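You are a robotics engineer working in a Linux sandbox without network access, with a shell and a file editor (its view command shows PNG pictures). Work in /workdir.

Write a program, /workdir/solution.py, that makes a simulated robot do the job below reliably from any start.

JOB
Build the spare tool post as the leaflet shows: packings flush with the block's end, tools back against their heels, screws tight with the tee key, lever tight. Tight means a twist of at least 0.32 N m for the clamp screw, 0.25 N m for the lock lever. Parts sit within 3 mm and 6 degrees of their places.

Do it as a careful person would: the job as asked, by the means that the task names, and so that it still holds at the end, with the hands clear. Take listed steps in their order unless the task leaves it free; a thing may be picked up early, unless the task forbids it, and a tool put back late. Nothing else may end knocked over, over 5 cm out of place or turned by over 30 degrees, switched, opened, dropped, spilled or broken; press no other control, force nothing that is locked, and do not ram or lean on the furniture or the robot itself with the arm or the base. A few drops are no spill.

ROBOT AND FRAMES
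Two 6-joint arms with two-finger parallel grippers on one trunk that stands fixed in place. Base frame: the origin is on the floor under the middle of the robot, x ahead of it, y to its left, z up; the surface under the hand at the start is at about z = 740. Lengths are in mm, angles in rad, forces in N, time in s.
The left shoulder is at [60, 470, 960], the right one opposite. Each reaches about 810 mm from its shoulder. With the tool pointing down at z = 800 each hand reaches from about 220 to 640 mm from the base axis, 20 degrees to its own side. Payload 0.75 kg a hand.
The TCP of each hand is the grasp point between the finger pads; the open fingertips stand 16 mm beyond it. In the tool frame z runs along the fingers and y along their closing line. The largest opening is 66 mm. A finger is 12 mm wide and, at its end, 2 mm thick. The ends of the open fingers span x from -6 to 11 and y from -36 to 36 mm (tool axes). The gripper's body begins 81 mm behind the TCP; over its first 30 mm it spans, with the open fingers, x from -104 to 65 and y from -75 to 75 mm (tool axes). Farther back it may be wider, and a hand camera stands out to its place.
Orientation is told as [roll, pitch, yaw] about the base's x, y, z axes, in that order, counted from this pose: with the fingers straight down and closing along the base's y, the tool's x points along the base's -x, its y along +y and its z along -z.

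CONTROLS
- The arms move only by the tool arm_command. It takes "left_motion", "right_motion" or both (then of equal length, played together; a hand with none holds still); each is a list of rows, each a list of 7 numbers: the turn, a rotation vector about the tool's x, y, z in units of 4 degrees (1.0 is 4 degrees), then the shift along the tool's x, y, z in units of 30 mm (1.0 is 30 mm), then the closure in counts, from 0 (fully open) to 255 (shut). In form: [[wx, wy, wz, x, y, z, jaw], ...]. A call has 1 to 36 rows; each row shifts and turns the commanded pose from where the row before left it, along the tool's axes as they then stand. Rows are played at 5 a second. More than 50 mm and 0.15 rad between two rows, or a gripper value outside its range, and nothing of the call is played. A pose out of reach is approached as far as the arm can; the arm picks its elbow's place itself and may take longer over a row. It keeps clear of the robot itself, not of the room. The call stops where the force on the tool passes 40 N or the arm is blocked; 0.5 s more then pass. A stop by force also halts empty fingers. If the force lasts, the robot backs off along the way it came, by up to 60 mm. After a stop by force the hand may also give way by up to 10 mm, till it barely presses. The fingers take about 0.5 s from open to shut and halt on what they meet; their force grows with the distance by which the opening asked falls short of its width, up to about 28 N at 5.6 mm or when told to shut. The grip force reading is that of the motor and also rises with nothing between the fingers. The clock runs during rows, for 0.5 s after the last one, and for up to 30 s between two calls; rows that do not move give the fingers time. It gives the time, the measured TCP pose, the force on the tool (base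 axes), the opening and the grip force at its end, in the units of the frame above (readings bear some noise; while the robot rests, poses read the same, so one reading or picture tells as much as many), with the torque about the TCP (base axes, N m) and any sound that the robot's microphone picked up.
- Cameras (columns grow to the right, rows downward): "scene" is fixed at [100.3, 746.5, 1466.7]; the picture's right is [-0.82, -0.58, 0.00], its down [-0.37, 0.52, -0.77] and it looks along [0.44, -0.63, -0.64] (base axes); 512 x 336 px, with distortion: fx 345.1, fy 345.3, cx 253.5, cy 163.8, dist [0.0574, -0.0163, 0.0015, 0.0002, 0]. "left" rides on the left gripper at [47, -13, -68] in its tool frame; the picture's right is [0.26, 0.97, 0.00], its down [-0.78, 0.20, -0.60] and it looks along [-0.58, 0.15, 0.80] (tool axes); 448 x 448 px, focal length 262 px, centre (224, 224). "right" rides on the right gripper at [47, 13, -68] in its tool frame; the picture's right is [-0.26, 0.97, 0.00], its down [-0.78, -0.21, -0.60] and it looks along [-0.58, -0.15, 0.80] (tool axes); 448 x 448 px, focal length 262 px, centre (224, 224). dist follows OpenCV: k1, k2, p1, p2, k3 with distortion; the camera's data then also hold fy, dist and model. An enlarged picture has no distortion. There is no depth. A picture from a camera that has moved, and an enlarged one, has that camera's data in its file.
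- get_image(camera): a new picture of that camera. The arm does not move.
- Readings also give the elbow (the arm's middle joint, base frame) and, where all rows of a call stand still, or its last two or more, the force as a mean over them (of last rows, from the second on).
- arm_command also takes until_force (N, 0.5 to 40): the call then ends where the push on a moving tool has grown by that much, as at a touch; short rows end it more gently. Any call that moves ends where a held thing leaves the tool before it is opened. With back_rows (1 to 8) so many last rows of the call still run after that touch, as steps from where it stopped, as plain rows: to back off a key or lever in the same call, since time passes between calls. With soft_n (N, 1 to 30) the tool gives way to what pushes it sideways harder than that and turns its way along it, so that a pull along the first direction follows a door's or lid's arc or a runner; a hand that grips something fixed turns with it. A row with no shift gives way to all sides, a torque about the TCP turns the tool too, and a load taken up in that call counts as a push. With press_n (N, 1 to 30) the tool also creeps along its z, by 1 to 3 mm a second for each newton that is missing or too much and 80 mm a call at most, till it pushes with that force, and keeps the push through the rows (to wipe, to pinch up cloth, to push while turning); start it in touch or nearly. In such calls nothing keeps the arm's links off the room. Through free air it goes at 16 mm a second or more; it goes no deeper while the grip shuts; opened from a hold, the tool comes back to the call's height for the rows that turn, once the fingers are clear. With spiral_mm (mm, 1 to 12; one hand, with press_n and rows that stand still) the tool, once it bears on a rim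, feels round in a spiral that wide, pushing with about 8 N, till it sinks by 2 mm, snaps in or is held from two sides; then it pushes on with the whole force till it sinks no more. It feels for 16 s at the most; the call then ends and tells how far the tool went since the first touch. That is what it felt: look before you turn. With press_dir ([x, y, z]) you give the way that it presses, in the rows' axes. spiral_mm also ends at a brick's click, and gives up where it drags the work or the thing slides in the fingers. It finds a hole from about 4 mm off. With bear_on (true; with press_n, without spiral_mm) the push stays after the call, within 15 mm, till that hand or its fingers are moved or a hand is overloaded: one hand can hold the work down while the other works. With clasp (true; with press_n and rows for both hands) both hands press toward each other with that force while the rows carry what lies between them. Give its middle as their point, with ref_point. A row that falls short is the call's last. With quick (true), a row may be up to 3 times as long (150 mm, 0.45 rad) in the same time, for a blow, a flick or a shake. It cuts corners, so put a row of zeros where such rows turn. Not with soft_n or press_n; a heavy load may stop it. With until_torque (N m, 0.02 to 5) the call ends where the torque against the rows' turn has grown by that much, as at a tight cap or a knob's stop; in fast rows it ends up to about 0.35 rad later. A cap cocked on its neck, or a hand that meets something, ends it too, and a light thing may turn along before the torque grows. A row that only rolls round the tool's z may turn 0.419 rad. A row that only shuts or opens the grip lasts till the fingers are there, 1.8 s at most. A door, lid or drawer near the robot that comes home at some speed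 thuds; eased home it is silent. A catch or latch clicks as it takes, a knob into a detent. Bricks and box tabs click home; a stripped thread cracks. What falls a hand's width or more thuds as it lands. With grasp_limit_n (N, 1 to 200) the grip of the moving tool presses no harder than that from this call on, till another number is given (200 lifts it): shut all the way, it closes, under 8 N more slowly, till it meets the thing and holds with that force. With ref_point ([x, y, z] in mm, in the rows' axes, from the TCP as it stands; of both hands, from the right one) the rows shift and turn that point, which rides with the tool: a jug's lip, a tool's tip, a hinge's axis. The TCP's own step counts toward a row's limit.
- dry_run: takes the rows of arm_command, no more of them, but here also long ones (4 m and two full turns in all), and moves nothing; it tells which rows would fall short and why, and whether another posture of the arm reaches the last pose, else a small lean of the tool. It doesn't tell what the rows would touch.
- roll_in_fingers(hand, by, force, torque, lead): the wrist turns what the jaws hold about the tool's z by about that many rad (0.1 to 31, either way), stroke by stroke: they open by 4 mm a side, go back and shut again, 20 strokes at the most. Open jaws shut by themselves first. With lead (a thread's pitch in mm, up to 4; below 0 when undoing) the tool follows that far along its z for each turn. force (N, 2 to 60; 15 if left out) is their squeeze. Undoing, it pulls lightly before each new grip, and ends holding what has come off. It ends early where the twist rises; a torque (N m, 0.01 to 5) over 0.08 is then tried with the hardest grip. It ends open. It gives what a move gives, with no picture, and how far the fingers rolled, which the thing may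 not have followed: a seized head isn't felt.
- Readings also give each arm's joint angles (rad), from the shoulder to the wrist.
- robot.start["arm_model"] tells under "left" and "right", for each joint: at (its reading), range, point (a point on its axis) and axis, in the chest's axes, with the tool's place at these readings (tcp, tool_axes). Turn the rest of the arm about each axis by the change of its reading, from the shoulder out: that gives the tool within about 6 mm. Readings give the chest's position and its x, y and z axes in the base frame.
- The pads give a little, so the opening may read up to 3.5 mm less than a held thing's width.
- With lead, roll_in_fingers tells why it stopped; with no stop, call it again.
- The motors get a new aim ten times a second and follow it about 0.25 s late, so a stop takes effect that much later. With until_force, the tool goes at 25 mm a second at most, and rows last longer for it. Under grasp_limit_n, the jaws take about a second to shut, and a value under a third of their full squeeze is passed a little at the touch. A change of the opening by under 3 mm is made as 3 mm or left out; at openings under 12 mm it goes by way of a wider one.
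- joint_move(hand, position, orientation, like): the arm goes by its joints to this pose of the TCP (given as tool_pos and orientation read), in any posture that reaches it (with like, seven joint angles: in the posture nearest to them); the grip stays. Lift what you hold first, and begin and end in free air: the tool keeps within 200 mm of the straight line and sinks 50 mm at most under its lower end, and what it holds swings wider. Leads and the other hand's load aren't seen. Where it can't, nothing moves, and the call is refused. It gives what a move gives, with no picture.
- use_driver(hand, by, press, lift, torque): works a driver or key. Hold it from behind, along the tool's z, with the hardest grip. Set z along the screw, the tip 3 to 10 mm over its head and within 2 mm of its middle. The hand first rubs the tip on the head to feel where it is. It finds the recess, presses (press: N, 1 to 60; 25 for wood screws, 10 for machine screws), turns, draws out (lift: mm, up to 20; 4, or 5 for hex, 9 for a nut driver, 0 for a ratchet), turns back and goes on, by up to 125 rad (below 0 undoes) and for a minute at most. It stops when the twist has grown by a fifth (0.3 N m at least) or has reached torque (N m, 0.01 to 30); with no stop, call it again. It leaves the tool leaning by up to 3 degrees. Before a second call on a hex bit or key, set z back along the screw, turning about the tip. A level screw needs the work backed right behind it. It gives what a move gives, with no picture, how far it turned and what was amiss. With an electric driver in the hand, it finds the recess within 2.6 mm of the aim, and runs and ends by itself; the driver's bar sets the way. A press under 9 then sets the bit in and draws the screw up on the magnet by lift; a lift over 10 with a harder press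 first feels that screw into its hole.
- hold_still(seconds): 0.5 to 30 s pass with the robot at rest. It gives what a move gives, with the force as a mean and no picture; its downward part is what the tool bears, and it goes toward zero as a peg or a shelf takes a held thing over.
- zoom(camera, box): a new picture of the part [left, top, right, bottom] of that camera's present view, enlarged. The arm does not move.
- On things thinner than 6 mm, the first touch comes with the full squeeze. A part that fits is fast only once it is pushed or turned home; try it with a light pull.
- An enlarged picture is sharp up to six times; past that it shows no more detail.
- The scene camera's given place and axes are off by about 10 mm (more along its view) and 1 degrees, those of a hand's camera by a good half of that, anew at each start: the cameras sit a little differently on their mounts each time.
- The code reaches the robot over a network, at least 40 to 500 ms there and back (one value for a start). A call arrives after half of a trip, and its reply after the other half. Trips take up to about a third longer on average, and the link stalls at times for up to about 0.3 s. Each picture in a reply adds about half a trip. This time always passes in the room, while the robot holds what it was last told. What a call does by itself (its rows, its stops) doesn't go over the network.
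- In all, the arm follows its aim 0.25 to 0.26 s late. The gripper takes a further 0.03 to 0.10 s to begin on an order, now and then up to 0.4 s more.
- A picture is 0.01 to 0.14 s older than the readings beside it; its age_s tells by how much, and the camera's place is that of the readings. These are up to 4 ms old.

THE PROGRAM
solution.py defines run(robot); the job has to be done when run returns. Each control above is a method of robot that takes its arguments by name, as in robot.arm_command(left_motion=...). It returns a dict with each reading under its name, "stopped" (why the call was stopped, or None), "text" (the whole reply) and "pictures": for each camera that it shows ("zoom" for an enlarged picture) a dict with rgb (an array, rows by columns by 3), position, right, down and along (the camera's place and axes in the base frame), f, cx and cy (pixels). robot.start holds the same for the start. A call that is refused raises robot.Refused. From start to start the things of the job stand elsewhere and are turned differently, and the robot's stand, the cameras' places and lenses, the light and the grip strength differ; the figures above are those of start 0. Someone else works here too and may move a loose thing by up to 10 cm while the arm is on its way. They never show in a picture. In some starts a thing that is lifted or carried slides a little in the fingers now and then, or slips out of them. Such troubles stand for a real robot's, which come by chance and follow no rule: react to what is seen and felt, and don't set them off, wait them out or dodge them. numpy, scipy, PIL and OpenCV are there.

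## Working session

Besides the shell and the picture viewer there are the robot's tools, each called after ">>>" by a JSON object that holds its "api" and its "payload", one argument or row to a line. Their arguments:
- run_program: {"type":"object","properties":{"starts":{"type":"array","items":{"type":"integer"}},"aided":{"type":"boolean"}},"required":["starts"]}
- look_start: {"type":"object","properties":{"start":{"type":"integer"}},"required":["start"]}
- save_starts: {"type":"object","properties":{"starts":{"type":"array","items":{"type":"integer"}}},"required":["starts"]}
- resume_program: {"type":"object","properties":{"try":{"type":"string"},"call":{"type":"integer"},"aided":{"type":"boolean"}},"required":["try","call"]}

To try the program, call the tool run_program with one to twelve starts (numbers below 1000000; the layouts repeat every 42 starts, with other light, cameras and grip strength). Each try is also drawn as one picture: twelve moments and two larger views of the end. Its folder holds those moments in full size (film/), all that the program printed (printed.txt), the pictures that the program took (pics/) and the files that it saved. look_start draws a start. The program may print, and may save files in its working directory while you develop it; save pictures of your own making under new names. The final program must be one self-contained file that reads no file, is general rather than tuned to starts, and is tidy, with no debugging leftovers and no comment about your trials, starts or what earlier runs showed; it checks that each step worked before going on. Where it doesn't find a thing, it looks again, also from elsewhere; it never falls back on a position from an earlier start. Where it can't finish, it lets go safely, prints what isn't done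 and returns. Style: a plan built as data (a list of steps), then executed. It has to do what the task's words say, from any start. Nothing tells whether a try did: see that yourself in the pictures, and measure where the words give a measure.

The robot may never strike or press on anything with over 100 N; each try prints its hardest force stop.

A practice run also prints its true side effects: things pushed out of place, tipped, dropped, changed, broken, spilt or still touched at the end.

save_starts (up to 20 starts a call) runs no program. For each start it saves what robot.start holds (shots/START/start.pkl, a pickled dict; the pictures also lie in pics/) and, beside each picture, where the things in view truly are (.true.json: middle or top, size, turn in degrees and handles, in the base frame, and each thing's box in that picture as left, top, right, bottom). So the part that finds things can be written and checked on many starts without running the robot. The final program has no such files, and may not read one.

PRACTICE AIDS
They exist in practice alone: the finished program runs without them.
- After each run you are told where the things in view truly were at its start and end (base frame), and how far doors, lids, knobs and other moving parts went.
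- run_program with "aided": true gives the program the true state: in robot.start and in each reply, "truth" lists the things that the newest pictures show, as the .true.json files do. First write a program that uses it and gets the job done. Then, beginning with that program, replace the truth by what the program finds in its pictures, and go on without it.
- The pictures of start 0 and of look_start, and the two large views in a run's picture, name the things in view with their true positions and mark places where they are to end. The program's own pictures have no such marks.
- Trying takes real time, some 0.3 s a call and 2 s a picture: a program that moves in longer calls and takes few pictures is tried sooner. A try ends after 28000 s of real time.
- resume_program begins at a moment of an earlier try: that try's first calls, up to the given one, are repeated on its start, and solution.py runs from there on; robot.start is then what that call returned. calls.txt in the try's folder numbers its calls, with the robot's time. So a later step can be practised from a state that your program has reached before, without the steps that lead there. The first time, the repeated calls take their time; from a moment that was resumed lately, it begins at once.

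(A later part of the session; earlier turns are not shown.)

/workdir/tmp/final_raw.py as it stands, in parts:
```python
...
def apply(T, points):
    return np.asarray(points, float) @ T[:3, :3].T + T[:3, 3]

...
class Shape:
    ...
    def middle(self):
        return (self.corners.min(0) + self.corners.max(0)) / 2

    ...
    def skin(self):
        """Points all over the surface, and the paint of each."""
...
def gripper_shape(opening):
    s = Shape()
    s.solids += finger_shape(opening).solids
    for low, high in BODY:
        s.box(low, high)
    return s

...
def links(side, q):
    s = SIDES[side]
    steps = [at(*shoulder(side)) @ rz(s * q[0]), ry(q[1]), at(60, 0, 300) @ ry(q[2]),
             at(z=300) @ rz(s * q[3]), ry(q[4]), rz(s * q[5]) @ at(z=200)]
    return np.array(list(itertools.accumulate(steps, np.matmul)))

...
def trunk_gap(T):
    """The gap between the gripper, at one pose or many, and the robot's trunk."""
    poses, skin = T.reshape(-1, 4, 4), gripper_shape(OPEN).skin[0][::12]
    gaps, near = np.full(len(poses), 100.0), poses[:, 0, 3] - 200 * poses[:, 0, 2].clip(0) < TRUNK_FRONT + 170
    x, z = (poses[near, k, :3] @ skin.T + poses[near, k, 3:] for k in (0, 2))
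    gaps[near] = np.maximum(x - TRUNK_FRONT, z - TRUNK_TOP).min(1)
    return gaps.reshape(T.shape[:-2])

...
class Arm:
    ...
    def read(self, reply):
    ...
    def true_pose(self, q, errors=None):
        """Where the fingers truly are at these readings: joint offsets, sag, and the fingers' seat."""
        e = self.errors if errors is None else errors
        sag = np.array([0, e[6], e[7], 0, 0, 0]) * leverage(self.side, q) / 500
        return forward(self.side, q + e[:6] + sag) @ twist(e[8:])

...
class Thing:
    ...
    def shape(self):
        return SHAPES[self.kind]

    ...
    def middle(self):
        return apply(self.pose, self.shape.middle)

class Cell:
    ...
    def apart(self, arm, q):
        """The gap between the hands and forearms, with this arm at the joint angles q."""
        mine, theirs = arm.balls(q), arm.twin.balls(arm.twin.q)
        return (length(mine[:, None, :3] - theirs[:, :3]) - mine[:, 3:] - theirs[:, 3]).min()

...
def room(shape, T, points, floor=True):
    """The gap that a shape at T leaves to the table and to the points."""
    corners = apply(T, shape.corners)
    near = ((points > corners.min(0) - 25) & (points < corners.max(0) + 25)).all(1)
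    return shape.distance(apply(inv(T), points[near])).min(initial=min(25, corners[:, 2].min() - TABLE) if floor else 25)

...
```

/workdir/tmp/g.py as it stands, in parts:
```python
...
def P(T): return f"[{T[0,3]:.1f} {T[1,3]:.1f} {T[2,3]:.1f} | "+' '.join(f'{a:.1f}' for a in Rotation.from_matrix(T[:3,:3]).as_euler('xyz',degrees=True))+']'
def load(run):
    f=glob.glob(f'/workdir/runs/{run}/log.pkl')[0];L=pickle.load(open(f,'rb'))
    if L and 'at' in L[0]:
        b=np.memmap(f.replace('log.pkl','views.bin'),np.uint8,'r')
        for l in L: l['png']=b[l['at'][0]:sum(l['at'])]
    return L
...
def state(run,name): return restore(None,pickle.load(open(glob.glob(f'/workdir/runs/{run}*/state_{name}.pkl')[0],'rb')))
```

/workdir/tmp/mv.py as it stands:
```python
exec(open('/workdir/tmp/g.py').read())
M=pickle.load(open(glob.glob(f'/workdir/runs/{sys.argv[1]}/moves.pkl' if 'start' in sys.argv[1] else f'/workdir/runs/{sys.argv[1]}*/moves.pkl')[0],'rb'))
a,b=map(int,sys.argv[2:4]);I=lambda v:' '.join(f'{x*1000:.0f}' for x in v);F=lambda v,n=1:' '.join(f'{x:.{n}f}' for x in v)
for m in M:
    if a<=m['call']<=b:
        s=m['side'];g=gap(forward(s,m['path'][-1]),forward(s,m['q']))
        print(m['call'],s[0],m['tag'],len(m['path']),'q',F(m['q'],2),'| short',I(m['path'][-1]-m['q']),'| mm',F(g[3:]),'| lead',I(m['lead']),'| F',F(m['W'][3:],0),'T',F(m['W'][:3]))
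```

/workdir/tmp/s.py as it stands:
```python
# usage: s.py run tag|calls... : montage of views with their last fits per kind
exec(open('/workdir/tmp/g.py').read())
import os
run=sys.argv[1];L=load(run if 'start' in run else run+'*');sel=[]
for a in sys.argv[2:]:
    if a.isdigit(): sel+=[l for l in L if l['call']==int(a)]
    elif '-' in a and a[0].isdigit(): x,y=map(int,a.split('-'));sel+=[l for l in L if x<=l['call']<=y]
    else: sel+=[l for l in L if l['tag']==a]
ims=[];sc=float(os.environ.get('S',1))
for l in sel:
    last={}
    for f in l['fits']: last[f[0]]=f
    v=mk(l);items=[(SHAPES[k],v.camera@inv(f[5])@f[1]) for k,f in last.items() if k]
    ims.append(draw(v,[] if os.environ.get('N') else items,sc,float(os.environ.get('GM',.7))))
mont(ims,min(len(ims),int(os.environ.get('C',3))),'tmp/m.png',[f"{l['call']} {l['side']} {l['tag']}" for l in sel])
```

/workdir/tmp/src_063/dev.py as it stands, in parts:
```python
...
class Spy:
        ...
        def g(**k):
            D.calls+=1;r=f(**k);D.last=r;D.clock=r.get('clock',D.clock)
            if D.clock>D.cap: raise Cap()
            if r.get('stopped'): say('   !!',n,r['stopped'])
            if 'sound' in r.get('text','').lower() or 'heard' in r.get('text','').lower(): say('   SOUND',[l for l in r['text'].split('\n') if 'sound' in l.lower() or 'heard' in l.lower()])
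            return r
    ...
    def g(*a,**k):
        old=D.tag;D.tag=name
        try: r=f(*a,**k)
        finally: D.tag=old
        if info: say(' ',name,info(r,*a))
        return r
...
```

View /workdir/tmp/m.png

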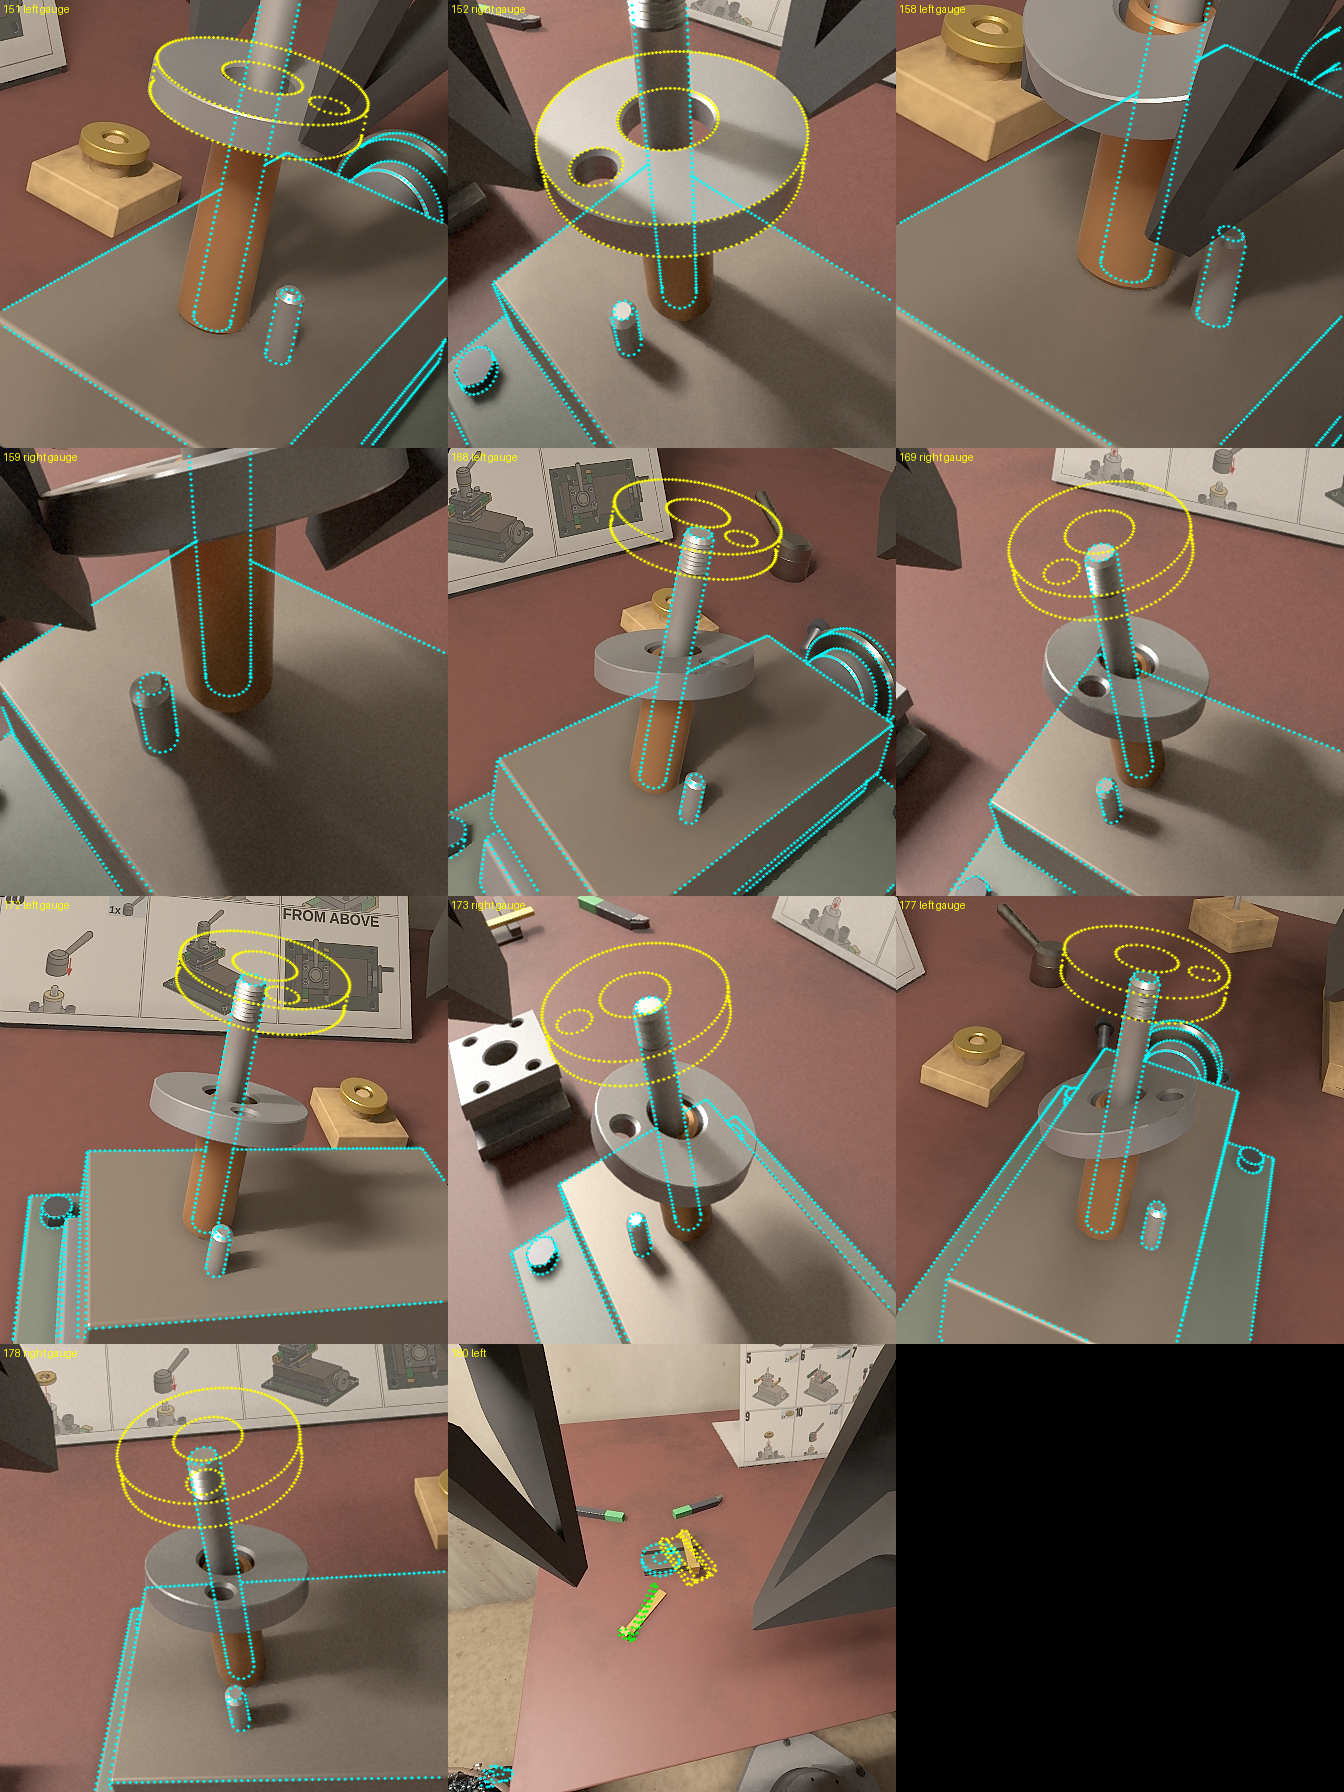

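```bash
cd /workdir && S=0.75 C=4 python tmp/s.py 065_start26 1011-1066; python tmp/mv.py 065_start26 1025 1046 | cut -c1-200; grep -h " entry" runs/06[345]_*/log.txt | sed 's/.*entry \[//; s/\].*//' | awk '{printf "%.0f ", $3}'
```

```text
1026 r  1 q 0.75 0.78 1.50 1.86 0.79 0.89 | short -1 0 3 -5 -2 9 | mm -0.4 -0.9 -1.7 | lead -0 4 -7 -2 -2 2 | F -1 -1 -1 T 0.1 0.0 -0.1
1027 r  1 q 0.75 0.78 1.50 1.84 0.78 0.90 | short -0 0 1 2 -3 6 | mm 0.6 -0.2 -0.5 | lead -0 4 -6 -3 -2 4 | F -2 -2 -1 T 0.2 0.0 0.1
1028 r  1 q 0.75 0.78 1.50 1.84 0.78 0.90 | short 0 0 0 -1 -1 7 | mm -0.1 -0.0 -0.4 | lead -0 4 -6 -3 -3 5 | F 3 2 -1 T 0.1 0.0 0.2
1031 r  1 q 0.74 0.80 1.50 1.89 0.82 0.88 | short 1 3 -1 -1 -1 -3 | mm -0.5 0.2 -1.5 | lead -0 4 -6 -3 -3 7 | F -0 0 -0 T 0.0 -0.0 0.0
1032 r  1 q 0.74 0.80 1.50 1.90 0.83 0.87 | short -0 -0 -0 -4 -4 2 | mm 0.3 -0.2 -0.5 | lead -0 5 -6 -3 -3 6 | F 2 2 -1 T 0.1 0.1 0.2
1033 r  3 q 0.74 0.81 1.49 1.90 0.83 0.86 | short 1 4 1 4 -1 -4 | mm -0.4 -0.1 -2.7 | lead -0 5 -6 -4 -4 7 | F -2 -1 1 T -0.2 -0.1 -0.1
1034 r  1 q 0.74 0.81 1.49 1.90 0.83 0.86 | short -0 5 -0 2 1 -5 | mm -0.2 -0.2 -2.5 | lead -0 5 -6 -4 -4 7 | F -3 -3 0 T 0.1 0.1 0.0
1035 r  1 q 0.74 0.81 1.49 1.89 0.84 0.87 | short 0 2 1 11 -1 -12 | mm 0.7 0.1 -0.8 | lead -0 5 -6 -4 -4 7 | F -4 -4 0 T 0.2 0.1 0.1
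1036 r  4 q 0.74 0.82 1.49 1.91 0.84 0.85 | short -0 3 2 8 -3 -5 | mm 0.9 -0.5 -2.0 | lead -0 5 -6 -4 -4 7 | F 1 2 -2 T 0.1 0.1 0.2
1037 r  1 q 0.74 0.82 1.49 1.90 0.84 0.85 | short -0 0 2 3 -6 -4 | mm 0.7 -0.5 -1.4 | lead -0 5 -6 -4 -4 7 | F -0 -1 1 T 0.2 0.1 0.2
1038 r  1 q 0.74 0.82 1.49 1.90 0.83 0.86 | short -1 1 0 -2 -4 -2 | mm 0.7 -0.6 -1.3 | lead -0 5 -6 -4 -4 7 | F -0 -1 1 T 0.3 0.0 0.2
1041 r  1 q 0.72 0.84 1.49 1.95 0.91 0.82 | short 6 17 -2 17 -3 -40 | mm -1.7 1.7 -8.6 | lead -0 5 -6 -4 -4 7 | F -8 -9 8 T -1.9 0.3 -0.4
1043 r  3 q 0.69 0.80 1.56 1.94 0.94 0.80 | short 1 -3 1 2 1 -1 | mm -0.3 0.4 1.8 | lead -0 5 -6 -4 -4 7 | F -0 -0 -0 T -0.1 -0.0 -0.1
1044 l gauge 27 q 1.29 0.50 1.33 -0.74 1.34 1.68 | short 1 -0 -0 -7 -0 4 | mm 0.4 -0.4 1.1 | lead -3 -3 6 5 -4 -3 | F 1 -1 -0 T -0.1 0.1 -0.0
-0 0 -5 -0 1 -0 -0 -1 -1 -0 -0 -1 -0 3 -1 0 -0 -3 -2 1 0 -2 -10 -1 1 -10 -6 -0 -1 -1 1 -1 -3 -9 -2 -0 -3 -1 4 0 0 -1 -0 2 2 -1 -1 1 1 2 0 -0 -2 5 1 -11 1 -1 -10 -1 2 -3 2 -1 1 1 -1 -0 -0 -3 -9 -4 1 -8 -0 -0 1 0 1 0 1 0 -0 -0 2 -0 -0 1 -9 -9 -1 -2 1 -1 3 -8 1 0 -10 -3 1 2 -2 1 0 -1 -1 0 0 -1 0 -9 2 -1 -12 -1 -0 4 1 0 -0 -2 1 1 1 -3 2 -0 2 0 -10 -0 -0 -1 4 -2 -0 0 1 2 1 -3 1 -0 2 -2 -1 0 2 1 -1 1 -0 1 0 2 1 -8 0 -1 2 1 2 1 1 1 -1 0 0 0 0 -1 -10 0 -0 -9 -8 -7 0 1 -0 1 1 -9 -2 -1 0 -2 -1 -0 -0 -2 0 
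```

View /workdir/tmp/m.png

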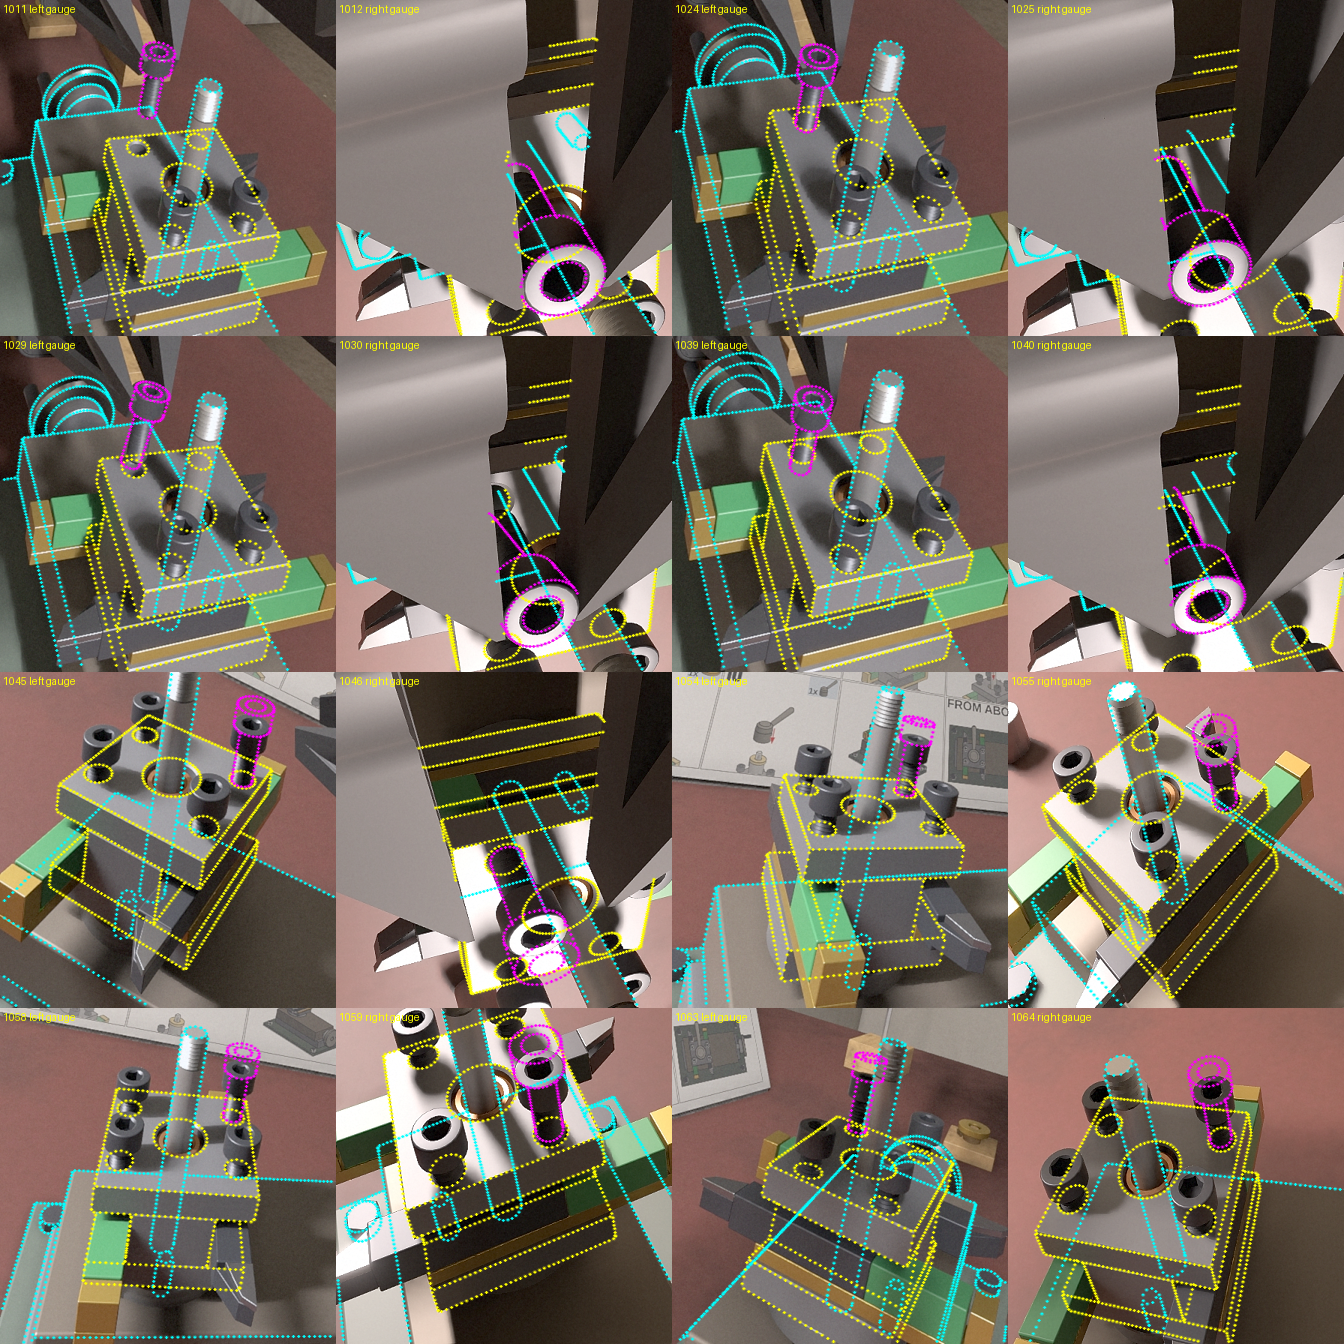

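```bash
cd /workdir && cat tmp/g.py | head -40; cat > tmp/t2.py <<'EOF'
exec(open('/workdir/tmp/g.py').read())
M=pickle.load(open('runs/065_start26/moves.pkl','rb'))
c=state('065_start26',12);a=c.arms[1];o=c.arms[0]
for m in M:
    if 1036<=m['call']<=1043:
        print(m['call'],m['side'],len(m['path']),'goal',m['path'][-1],'q',m['q'],'W',m['W']);T=a.true_pose(m['q']);print('   ',P(T),'z',T[:3,2],'x',T[:3,0],'trunk',trunk_gap(T))
L=[m for m in M if m['side']=='left' and m['call']<1041][-1];print(L['call'],L['q'],P(o.true_pose(L['q'])));o.q=L['q']
m=[m for m in M if m['call']==1041][0];print('apart',c.apart(a,m['q']));T=a.true_pose(m['path'][-1])
for t in c.things:
    print(t.kind,t.middle.round(),round(room(gripper_shape(12),T,apply(t.pose,t.shape.skin[0])),1))
print(links('right',m['q'])[:,:3,3])
EOF
python tmp/t2.py; grep -n "^ *104[0-3]" runs/065_start26/calls.txt | cut -c1-300
```

```text
import sys,glob;sys.path.insert(0,'/workdir/tmp')
exec(''.join(open(f).read() for f in sorted(glob.glob('/workdir/src/[0-9]_*.py'))))
import pickle
from mont import mont
np.set_printoptions(precision=2,suppress=True,linewidth=200)
def P(T): return f"[{T[0,3]:.1f} {T[1,3]:.1f} {T[2,3]:.1f} | "+' '.join(f'{a:.1f}' for a in Rotation.from_matrix(T[:3,:3]).as_euler('xyz',degrees=True))+']'
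def load(run):
    f=glob.glob(f'/workdir/runs/{run}/log.pkl')[0];L=pickle.load(open(f,'rb'))
    if L and 'at' in L[0]:
        b=np.memmap(f.replace('log.pkl','views.bin'),np.uint8,'r')
        for l in L: l['png']=b[l['at'][0]:sum(l['at'])]
    return L
def mk(l,cam=None):
    v=View(dict(rgb=cv2.imdecode(l['png'],1),f=l['f'],cx=l['c'][0],cy=l['c'][1]),l['camera'] if cam is None else cam,[(finger_shape(round(l['opening'])),l['pose'])]);v.log=l;return v
def draw(view,items,scale=1.5,gamma=.7,flip=True):
    im=cv2.resize((255*(view.rgb/255)**gamma).astype(np.uint8),None,fx=scale,fy=scale,interpolation=cv2.INTER_CUBIC)
    for k,(sh,T) in enumerate(items):
        for u in view.outline(sh,T,5)[1]: cv2.circle(im,tuple(np.round(((u+.5)*scale-.5)*8).astype(int)),7,[(0,255,255),(255,255,0),(255,0,255),(0,255,0)][k%4],-1,cv2.LINE_AA,3)
    return np.ascontiguousarray(im[::-1,::-1]) if flip else im
_d=open('/workdir/src/dev.py').read()
exec('def restore'+_d.split('def restore')[1].split('def run')[0].replace("D.calls=s['call'];",""))
def state(run,name): return restore(None,pickle.load(open(glob.glob(f'/workdir/runs/{run}*/state_{name}.pkl')[0],'rb')))
1036 right 4 goal [0.74 0.83 1.49 1.91 0.84 0.84] q [0.74 0.82 1.49 1.91 0.84 0.85] W [ 0.09  0.07  0.22  0.7   1.5  -2.  ]
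    [427.5 42.9 866.4 | 178.4 -74.3 88.9] z [ 0.05  0.96 -0.27] x [0.01 0.27 0.96] trunk 100.0
1037 right 1 goal [0.74 0.82 1.49 1.9  0.83 0.85] q [0.74 0.82 1.49 1.9  0.84 0.85] W [ 0.22  0.1   0.2  -0.1  -1.1   0.8 ]
    [427.7 43.0 866.4 | 179.0 -74.2 88.3] z [ 0.05  0.96 -0.27] x [0.01 0.27 0.96] trunk 100.0
1038 right 1 goal [0.74 0.82 1.49 1.9  0.83 0.86] q [0.74 0.82 1.49 1.9  0.83 0.86] W [ 0.33  0.03  0.18 -0.4  -1.3   1.  ]
    [427.8 43.2 866.3 | 179.4 -74.0 87.8] z [ 0.05  0.96 -0.27] x [0.01 0.27 0.96] trunk 100.0
1041 right 1 goal [0.73 0.86 1.48 1.97 0.91 0.78] q [0.72 0.84 1.49 1.95 0.91 0.82] W [-1.9   0.3  -0.43 -7.5  -9.    8.1 ]
    [430.3 40.9 872.5 | -177.4 -78.0 85.2] z [ 0.04  0.98 -0.21] x [0.02 0.21 0.98] trunk 100.0
1043 right 3 goal [0.69 0.8  1.56 1.95 0.94 0.8 ] q [0.69 0.8  1.56 1.94 0.94 0.8 ] W [-0.12 -0.04 -0.12 -0.3  -0.1  -0.3 ]
    [429.9 21.0 874.8 | -176.9 -77.8 84.8] z [ 0.04  0.98 -0.21] x [0.02 0.21 0.98] trunk 100.0
1010 [ 0.42  0.71  0.91  0.66  1.66 -1.72] [486.4 149.8 983.5 | 179.7 40.0 56.3]
apart 90.8316253881992
slide [415.  28. 815.] -15.6
sleeve [416.  80. 818.] 17.5
block [415.  79. 823.] 13.1
ring [415.  80. 798.] 25.0
packing [403. 101. 821.] 25.0
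tool [419.  99. 823.] 25.0
tool [410.  57. 824.] 25.0
packing [427.  57. 821.] 25.0
screw [403. 101. 845.] 25.0
screw [400.  59. 844.] 13.0
leaflet [732.  -8. 872.] 25.0
screw block [ 338. -206.  751.] 25.0
key block [ 539. -373.  757.] 25.0
peg [ 399. -222.  751.] 25.0
rest [303. 409. 747.] 25.0
key [ 539. -373.  799.] 25.0
lever [ 490. -132.  751.] 25.0
collar [431. 260. 754.] 25.0
washer [ 399. -222.  763.] 25.0
screw [431.  99. 845.] 25.0
screw [ 301. -203.  745.] 25.0
[[  60.   -470.    960.  ]
 [  60.   -470.    960.  ]
 [ 257.4  -295.53 1115.54]
 [ 421.06 -150.88  909.88]
 [ 421.06 -150.88  909.88]
 [ 421.27   44.71  868.1 ]]
1040:1040 2538.7 s zoom
1041:1041 2541.1 s arm_command
1042:1042 2542.7 s arm_command
1043:1043 2544.8 s arm_command
```

```bash
cd /workdir && ./L 065_start29 | awk '/run the lever/{f=1} f' | grep -v "crank [0-9]" | cut -c1-190 | head -40; ./L 065_start20 | awk '/put packing 1/{f=1} /run screw 1/{f=0} f' | grep -v "look \|step " | cut -c1-170 | head -70
```

```text
1440 3206s ##### run the lever down
1444 3215s look lever 1.22 [665.0 -178.7 754.8 | -90.7 8.5 90.0]
1444 3215s inspect lever True [665.0 -178.7 754.8 | -90.7 8.5 90.0] (rot [0.47 -0.68 0.52] mm [0.81 0.62 0.12])
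1453 3238s take lever right skew 0 moved (rot [0.39 -0.59 0.75] mm [2.21 0.19 -0.09]) opening 29.1 of 30.0 tilt 40 score 0.61
1459 3254s over [0.78 -0.6 0.48] [1.89 1.88 -13.28]
1465 3262s over [0.5 0.19 0.13] [-0.1 0.02 -0.84]
1471 3270s in (rot [-0.27 0.73 -0.5] mm [0.34 0.95 -1.65])
1475 3274s over [0.19 0.22 -0.31] [-0.32 0.13 -2.96]
1483 3286s in (rot [-0.35 0.3 0.67] mm [0.46 -0.55 -2.91])
1485 3291s SOUND ['heard: thud']
1556 3443s look lever 1.01 [684.4 168.1 756.1 | 91.6 10.1 91.6]
1560 3452s look lever 0.98 [685.1 168.4 755.8 | 90.4 10.3 91.9]
1564 3462s look lever 1.12 [684.9 168.6 755.9 | 90.4 10.5 90.6]
1564 3462s inspect lever True [684.9 168.6 755.9 | 90.4 10.5 90.6] (rot [-1.48 0.21 -5.4] mm [-1.93 4.84 0.58])
1568 3471s look lever 1.03 [684.7 168.3 756.0 | 90.7 11.4 90.9]
1572 3480s look lever 0.99 [685.8 168.3 755.4 | 90.4 10.3 91.8]
1576 3490s look lever 1.1 [684.4 168.8 756.6 | 90.6 10.9 90.8]
1576 3490s inspect lever True [684.4 168.8 756.6 | 90.6 10.9 90.8] (rot [-0.41 0.19 0.15] mm [-0.55 0.29 0.75])
1585 3515s take lever left skew 0 moved (rot [0.53 -1.42 -0.37] mm [2.04 -0.29 -0.12]) opening 29.1 of 30.0 tilt 55 score 0.66
1593 3534s set_down [382.4 578.5 755.1 | 90.0 9.0 0.0]
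1597 3543s look lever 1.2 [381.5 578.2 754.6 | 90.2 8.4 0.2]
1597 3543s inspect lever True [381.5 578.2 754.6 | 90.2 8.4 0.2] (rot [0.16 -0.59 0.13] mm [-0.87 -0.27 -0.46])
1607 3568s take lever left skew 0 moved (rot [-0.07 -0.34 -0.23] mm [0.23 -0.28 -2.05]) opening 29.4 of 30.0 tilt 24 score 0.67
1611 3580s over [0.3 -3.81 0.35] [1.83 -1.89 -15.12]
1616 3586s over [-0.5 0.47 0.86] [0.69 -0.82 -0.57]
1622 3594s in (rot [0.25 0.37 -0.03] mm [-0.54 -0.16 -3.58])
1628 3604s started (rot [-0.59 0.11 -23.49] mm [0.42 -0.28 -4.]) None
1675 3708s cranked [-0.3 -0.1 83.3 | 0.4 0.5 55.6] None
1675 3708s ##### tighten the lever
1686 3732s pull 8 0.69 0.59 (rot [0.7 -0.46 -1.28] mm [2.11 -1.8 -0.42]) [-6.0, 2.6, 0.6] [0.04, 0.05, 0.29] 9.9
1687 3734s pull 12 0.8 0.68 (rot [0.82 -0.53 -1.32] mm [2.42 -2.07 -0.32]) [-8.6, 7.3, 0.4] [-0.11, -0.01, 0.16] 9.9
1688 3736s pull 16 0.86 0.79 (rot [0.65 -0.45 -1.26] mm [2.06 -2.21 -0.3]) [-11.5, 9.4, 0.5] [-0.17, 0.0, 0.11] 9.9
1689 3737s pull 20 1.06 0.9 (rot [0.7 -0.8 -1.92] mm [2.33 -3.19 -0.32]) [-9.8, 4.9, -0.3] [0.09, 0.35, 0.42] 9.9
1694 3746s pulled [0.2 0.2 83.2 | 0.8 0.3 40.2] None
1694 3746s ##### take the hands away
1696 3756s real 4576 cpu 240
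 267 648s ##### put packing 1 in
 271 660s inspect packing True [300.8 498.4 740.5 | -0.6 0.4 70.5] (rot [-1.56 1.8 -0.41] mm [0.6 0.38 -5.11])
 278 679s take packing left skew 0 moved (rot [1.06 0.36 0.14] mm [-0.29 1.53 -0.63]) opening 11.2 of 12 tilt 8 score 0.81
 289 708s lined packing [-0.18 -0.08 0.98] [1.25 -11.03 -5.15] left [0.49 0.91 0.5]
 292 711s lined packing [-0.09 -0.06 -0.09] [-0.02 1.48 0.6] left [0.09 -0.02 0.73]
 307 734s inside (rot [0.64 3.02 0.21] mm [-1.08 0.14 -1.42])
 317 758s off packing 0 [-0.08 -0.81 0.03] None
 317 758s ##### put packing 2 in
 321 768s inspect packing True [266.4 234.8 746.7 | 90.4 -0.4 -14.5] (rot [2.76 1.5 -1.8] mm [0.7 1.68 -0.34])
 340 817s take packing left skew 56 moved (rot [-0.38 0.2 0.02] mm [0.43 -0.15 0.06]) opening 10.8 of 7 tilt 46 score 0.83
   TB put_in_slot,slide_in,fetch,set_down,find_in_hand Trouble: the packing is not seen in the fingers
 357 865s inspect packing False [459.8 236.9 747.7 | -1.1 -0.2 30.0] (rot [0. 0. 0.] mm [0. 0. 0.])
 392 945s inspect lever True [544.4 -99.6 757.1 | -90.8 9.1 -56.0] (rot [-0.34 0.69 0.6] mm [-0.04 -0.07 2.13])
 396 957s inspect packing False [443.2 182.5 747.2 | 0.3 -3.2 -66.5] (rot [0. 0. 0.] mm [0. 0. 0.])
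 408 990s inspect packing False [335.2 -184.9 746.7 | 4.0 -2.1 -89.6] (rot [0. 0. 0.] mm [0. 0. 0.])
 412 1005s inspect washer True [445.7 -150.2 759.8 | -0.2 0.5 -0.0] (rot [-0.19 0.52 -0.01] mm [0.3 0.12 -0.34])
 418 1021s inspect screw True [362.7 -38.2 744.1 | 0.2 82.0 -127.6] (rot [-0.76 0.52 -4.89] mm [1.62 -0.61 0.27])
 422 1032s inspect screw True [349.4 -376.4 744.2 | 0.1 82.6 39.7] (rot [0.32 -0.35 -5.25] mm [-1.09 3.45 0.45])
 426 1042s inspect screw True [301.3 -130.9 743.0 | 0.0 81.8 -167.3] (rot [-0.22 1.22 4.29] mm [0.81 2.47 -0.91])
 461 1128s inspect screw True [254.3 -211.3 741.8 | 0.2 82.0 -39.1] (rot [-0.58 -0.81 -4.53] mm [1.06 0.62 -1.97])
 465 1138s inspect screw True [363.1 -37.8 742.9 | 0.1 82.0 -127.4] (rot [-0.77 0.53 -4.24] mm [2.02 -0.54 -0.96])
 469 1148s inspect packing True [428.2 217.0 779.9 | -8.8 -89.8 131.0] (rot [-1.08 -0.01 2.15] mm [-0.7 0.54 0.94])
 477 1171s take packing left skew 0 moved (rot [0.13 0.27 -0.76] mm [1.22 -0.01 -1.33]) opening 10.8 of 12 tilt 23 score 0.80
 485 1195s lined packing [0.67 0.59 -0.24] [0.72 12.49 -1.94] left [-0.27 0.32 0.56]
 496 1212s inside (rot [-0.85 0.07 1.07] mm [0.98 -7.59 1.93])
 501 1220s lined packing [0.92 -0.64 -1.2] [-1. 3.36 -3.29] left [-0.03 0.31 -0.74]
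 508 1231s lined packing [-0.12 0.51 -0.05] [-0.42 0.56 -0.81] left [-0.5 -0.21 -0.96]
 523 1254s inside (rot [0.75 0.48 1.87] mm [-0.11 0.99 -0.35])
 534 1282s off packing 1 [17.22 2.02 -1.72] None
 534 1282s off packing 1 [17.22 2.02 -1.72] None
 545 1308s off packing 1 [-0.16 1.74 -3.31] None
 545 1308s off packing 1 [-0.16 1.74 -3.31] None
 559 1336s off packing 1 [-1.84 -0.3 1.99] None
 559 1336s off packing 1 [-1.84 -0.3 1.99] None
 576 1381s off packing 1 [-0.55 -0.12 0.13] None
 576 1381s ##### put tool 1 in
 580 1388s off packing 0 [-0.11 -0.79 0.05] None
 584 1397s inspect tool True [420.1 388.5 739.4 | -0.3 -0.2 95.9] (rot [0.22 -0.12 0.12] mm [-0.72 0.9 -0.39])
 591 1415s take tool left skew 0 moved (rot [0.69 -0.47 -0.38] mm [-0.18 4.45 -0.68]) opening 11.2 of 12 tilt 23 score 0.75
 602 1442s lined tool [-0.26 -0.86 0.03] [1.68 -10.49 -6.77] left [-1.6 -4.2 -1.16]
 609 1453s lined tool [-0.79 -0.52 -2.93] [0.93 -5.89 -0.94] left [-0.14 -4.23 -0.56]
 616 1464s lined tool [-0.38 -0.35 -1.04] [0.14 -4.86 -0.78] left [-0.23 -4.4 -0.65]
 622 1471s off packing 0 [-0.27 -0.32 1.17] None
 622 1471s inside (rot [0.95 0.01 0.86] mm [1.08 20.97 0.82])
 631 1488s lined tool [-0.67 -0.05 -0.37] [0.31 -13.17 -0.83] left [0.1 -4.22 1.82]
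 637 1496s off packing 0 [-0.37 -0.29 1.16] None
 637 1496s inside (rot [-0.23 0.47 1.07] mm [1.03 21.93 -1.79])
 646 1512s lined tool [0.06 -0.21 -0.12] [-0.12 -12.3 2.45] left [1.73 1.54 1.74]
 653 1522s lined tool [-1.39 0.16 0.33] [0.91 1.21 1.64] left [0.68 0.81 -0.76]
 661 1534s off packing 0 [-0.19 -0.14 1.39] None
 661 1534s inside (rot [0.79 0.9 0.9] mm [-0.9 15.39 -1.13])
   TB put_in_slot,slide_in Trouble: the tool does not go into its slot
 674 1572s off packing 0 [-0.05 -0.58 -0.18] None
 678 1581s inspect tool True [413.4 371.6 738.9 | -0.6 -0.5 59.7] (rot [-0.15 -0.43 0.14] mm [1.14 -1.47 -2.94])
 687 1602s take tool left skew 0 moved (rot [0.46 0.46 -0.12] mm [1.33 3.37 0.32]) opening 11.2 of 12 tilt 23 score 0.87
 688 1606s !! arm_command stopped in row 11 (left hand): the held thing left the tool
   TB follow,send Slip: the left arm was stopped: stopped in row 11 (left hand): the held thing left the tool; the commanded pos
   TB put_in_slot,slide_in,travel,arrive,follow,check_hold Slip: the tool is not in the fingers
 698 1631s off packing 0 [0.05 -0.67 -0.11] None
 702 1640s inspect tool False [414.8 374.9 739.2 | 0.1 -0.6 59.6] (rot [0. 0. 0.] mm [0. 0. 0.])
 738 1714s inspect key block True [652.5 -260.5 743.2 | -0.2 0.8 -166.0] (rot [-0.41 -0.99 93.61] mm [5.94 2.34 1.92])
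 742 1731s inspect lever True [544.3 -99.9 756.3 | -90.8 8.9 -56.2] (rot [-0.49 0.59 -0.07] mm [-0.25 -0.38 1.18])
 746 1746s inspect screw True [254.1 -211.4 742.2 | 0.1 82.3 -39.0] (rot [-0.35 -0.62 -16.33] mm [3.05 3.47 -1.61])
 750 1757s inspect screw True [301.6 -130.2 742.5 | 0.2 82.1 -166.7] (rot [-0.2 0.94 3.88] mm [1.03 2.59 -1.52])
 754 1768s inspect screw True [349.4 -376.4 744.0 | -0.1 82.4 39.6] (rot [0.45 -0.52 -5.66] mm [-1.92 3.3 0.36])
 758 1777s inspect tool True [433.1 194.9 739.6 | 0.9 -0.2 -4.6] (rot [0.88 -0.39 0.18] mm [0.87 -0.17 -1.7])
 766 1795s take tool left skew 0 moved (rot [1.16 -0.56 -0.27] mm [3.24 0.95 -0.54]) opening 11.2 of 12 tilt 23 score 0.89
 771 1805s lined tool [0.79 -1.28 -0.72] [2.5 -9.61 -5.87] left [0.09 0.18 -0.79]
 776 1812s lined tool [-1.45 0.71 0.22] [-1.29 -1.52 -0.36] left [0.25 0.34 -0.3]
 792 1838s off packing 0 [0.12 0.35 1.45] None
```

```bash
cd /workdir && for d in runs/06[345]_*; do awk '/run the lever/{f=1} f' $d/log.txt | grep -E "   in |started" | sed 's/  */ /g' | cut -c1-110 | sed "s|^|${d#runs/} |"; done; python tmp/mv.py 065_start29 1476 1486 | cut -c1-170;  S=0.75 C=4 python tmp/s.py 065_start29 1470-1490
```

```text
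063_start128 1284 3172s in (rot [0.63 1.13 0.3 ] mm [-0.68 0.01 -3.94])
063_start128 1289 3180s started (rot [ -0.01 0.67 -23.57] mm [-0.74 -0.22 -3.9 ]) ([484.0, 69.0, 908.0], -115.0, 0)
063_start131 1195 2937s in (rot [-1.17 1.71 -0.2 ] mm [ 0.08 -0.24 -3.46])
063_start131 1200 2947s started (rot [ -0.21 0.79 -48.15] mm [-0.13 -0.9 -4.22]) ([502.0, -45.0, 908.0], 162.0, 0)
064_start129 1407 3079s in (rot [ 1.85 -0.56 -0.18] mm [-0.17 -0.79 -5.34])
064_start129 1413 3091s started (rot [ 0.07 -1.26 -49.68] mm [-0.71 -0.22 -4.01]) ([484.0, 135.0, 908.0], 80.0, 0)
064_start133 1664 3864s in (rot [-0.53 0.94 0.32] mm [ 0.28 -0.35 -4.15])
064_start133 1670 3876s started (rot [ 0.17 0.84 -35.31] mm [ 0.05 -0.14 -4.47]) ([536.0, -63.0, 908.0], -75.0, 0)
064_start134 1276 3012s in (rot [-0.19 0.22 0.86] mm [ 0.45 0.34 -2.52])
064_start134 1282 3024s started (rot [ 0.77 0.26 -36.59] mm [-0.62 -0.25 -4.38]) ([461.0, 53.0, 908.0], -177.0, 0)
064_start136 1340 3181s in (rot [0.14 0.79 0.59] mm [-0.15 -0.38 -3.98])
064_start136 1346 3193s started (rot [ -0.31 0.58 -21.5 ] mm [ 0.59 -0.39 -4.54]) ([486.0, 24.0, 908.0], -102.0, 0)
064_start138 1586 3439s in (rot [-1.03 1.61 -2.59] mm [-0.08 -0.94 -4.8 ])
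064_start138 1592 3449s started (rot [ -0.64 1.05 -35.94] mm [-0.16 -0.77 -4.9 ]) ([562.0, 3.0, 908.0], -176.0, 0)
064_start139 1291 3060s in (rot [-0.9 0.87 -1.61] mm [ 0.75 -1.47 -4.64])
064_start139 1297 3073s started (rot [ 0.16 1.22 -46.09] mm [ 0.16 -0.66 -4.69]) ([512.0, -47.0, 908.0], -177.0, 0)
064_start140 1359 2952s in (rot [ 1.47 0.86 -1.07] mm [-0.55 0.03 -4.18])
064_start140 1364 2960s started (rot [ 1. 0. -47.7] mm [-0.69 -0.18 -4.81]) ([483.0, 78.0, 908.0], 94.0, 0)
064_start142 1213 2917s in (rot [-1.44 -0.63 -3.01] mm [ 1.51 -0.25 -3.52])
064_start142 1219 2928s started (rot [ -0.19 0.9 -35.81] mm [ 0.89 0.05 -4.37]) ([434.0, 69.0, 908.0], -115.0, 0)
065_start20 1689 4113s in (rot [0.71 1.38 0.58] mm [-0.63 0.15 -3.6 ])
065_start20 1695 4125s started (rot [ 1.02 -0.02 -36.57] mm [-0.17 -0.1 -4.42]) None
065_start21 1220 2967s in (rot [0.49 0.68 0.02] mm [-0.64 -0.37 -4.27])
065_start21 1225 2976s started (rot [ -0.5 0.41 -26.52] mm [-0.7 -0.06 -3.22]) None
065_start22 1360 2966s in (rot [-0.81 -0.59 -0.03] mm [-0.35 0.03 -3.59])
065_start22 1366 2978s started (rot [ -0.07 0.46 -33.05] mm [-0.56 -0.29 -4.97]) None
065_start23 1186 3005s in (rot [-0.79 0.18 -0.01] mm [ 0.04 -0.95 -4.4 ])
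065_start23 1191 3014s started (rot [ -0.78 1.24 -24.8 ] mm [-0.34 -0.4 -6.2 ]) None
065_start24 1747 3877s in (rot [ 0.13 -0.52 -2.41] mm [-0.64 0.15 -4.01])
065_start24 1753 3889s started (rot [ -0.01 -0.02 -50.15] mm [-0.37 0.14 -3.94]) None
065_start25 1310 2922s in (rot [0.37 1.57 0.17] mm [-0.52 0.75 -5.39])
065_start25 1316 2932s started (rot [ -0.05 0.91 -26.07] mm [-0.78 0.96 -3.56]) None
065_start28 1192 2662s in (rot [-1.45 -0.7 0.02] mm [-0.43 -0.46 -4.6 ])
065_start28 1197 2669s started (rot [ -0.96 -0.9 -22.88] mm [-0.45 -0.15 -3.89]) None
065_start29 1471 3270s in (rot [-0.27 0.73 -0.5 ] mm [ 0.34 0.95 -1.65])
065_start29 1483 3286s in (rot [-0.35 0.3 0.67] mm [ 0.46 -0.55 -2.91])
065_start29 1622 3594s in (rot [ 0.25 0.37 -0.03] mm [-0.54 -0.16 -3.58])
065_start29 1628 3604s started (rot [ -0.59 0.11 -23.49] mm [ 0.42 -0.28 -4. ]) None
1476 r  1 q 0.73 0.92 0.90 0.91 0.67 1.94 | short -0 -6 3 -4 1 1 | mm -0.0 -0.6 2.6 | lead 1 4 -5 -1 -1 3 | F -1 1 -4 T 0.1 -0.1 -0.2
1477 r  1 q 0.73 0.92 0.90 0.90 0.68 1.94 | short -0 -2 3 -1 -1 6 | mm -0.1 -0.4 -0.0 | lead 1 3 -5 -2 -1 3 | F 8 8 -2 T -0.1 0.1 0.2
1478 r  3 q 0.73 0.92 0.92 0.92 0.66 1.93 | short 0 1 -0 7 -2 -9 | mm -0.0 0.7 0.1 | lead 1 2 -5 -2 -1 4 | F -4 -3 -3 T 0.0 -0.1 -0.1
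1479 r  2 q 0.73 0.92 0.92 0.92 0.65 1.92 | short 0 3 2 7 -1 -7 | mm -0.5 0.3 -2.1 | lead 1 2 -5 -2 -1 4 | F -2 -2 -2 T -0.1 0.1 0.1
1480 r  1 q 0.73 0.92 0.92 0.94 0.65 1.90 | short 0 3 0 -8 3 9 | mm -0.7 -0.5 -3.0 | lead 1 2 -5 -2 -1 4 | F -2 -3 -3 T -0.0 -0.1 -0.2
1481 r  1 q 0.73 0.92 0.92 0.93 0.66 1.91 | short 1 3 1 3 -4 -4 | mm -0.2 0.4 -2.0 | lead 1 2 -5 -2 -1 4 | F -5 -6 -2 T -0.0 0.1 0.0
1484 r  7 q 0.85 0.81 1.14 0.35 0.22 2.73 | short 1 3 2 -11 7 12 | mm -1.3 -0.7 -4.2 | lead 1 2 -5 -2 -1 4 | F 2 2 -3 T 0.1 -0.2 0.0
1486 r  3 q 0.85 0.73 1.24 0.44 0.19 2.64 | short 2 -1 1 -36 1 39 | mm -0.4 -0.5 -0.5 | lead 1 2 -5 -2 -1 4 | F 3 3 -1 T -0.1 0.1 0.1
```

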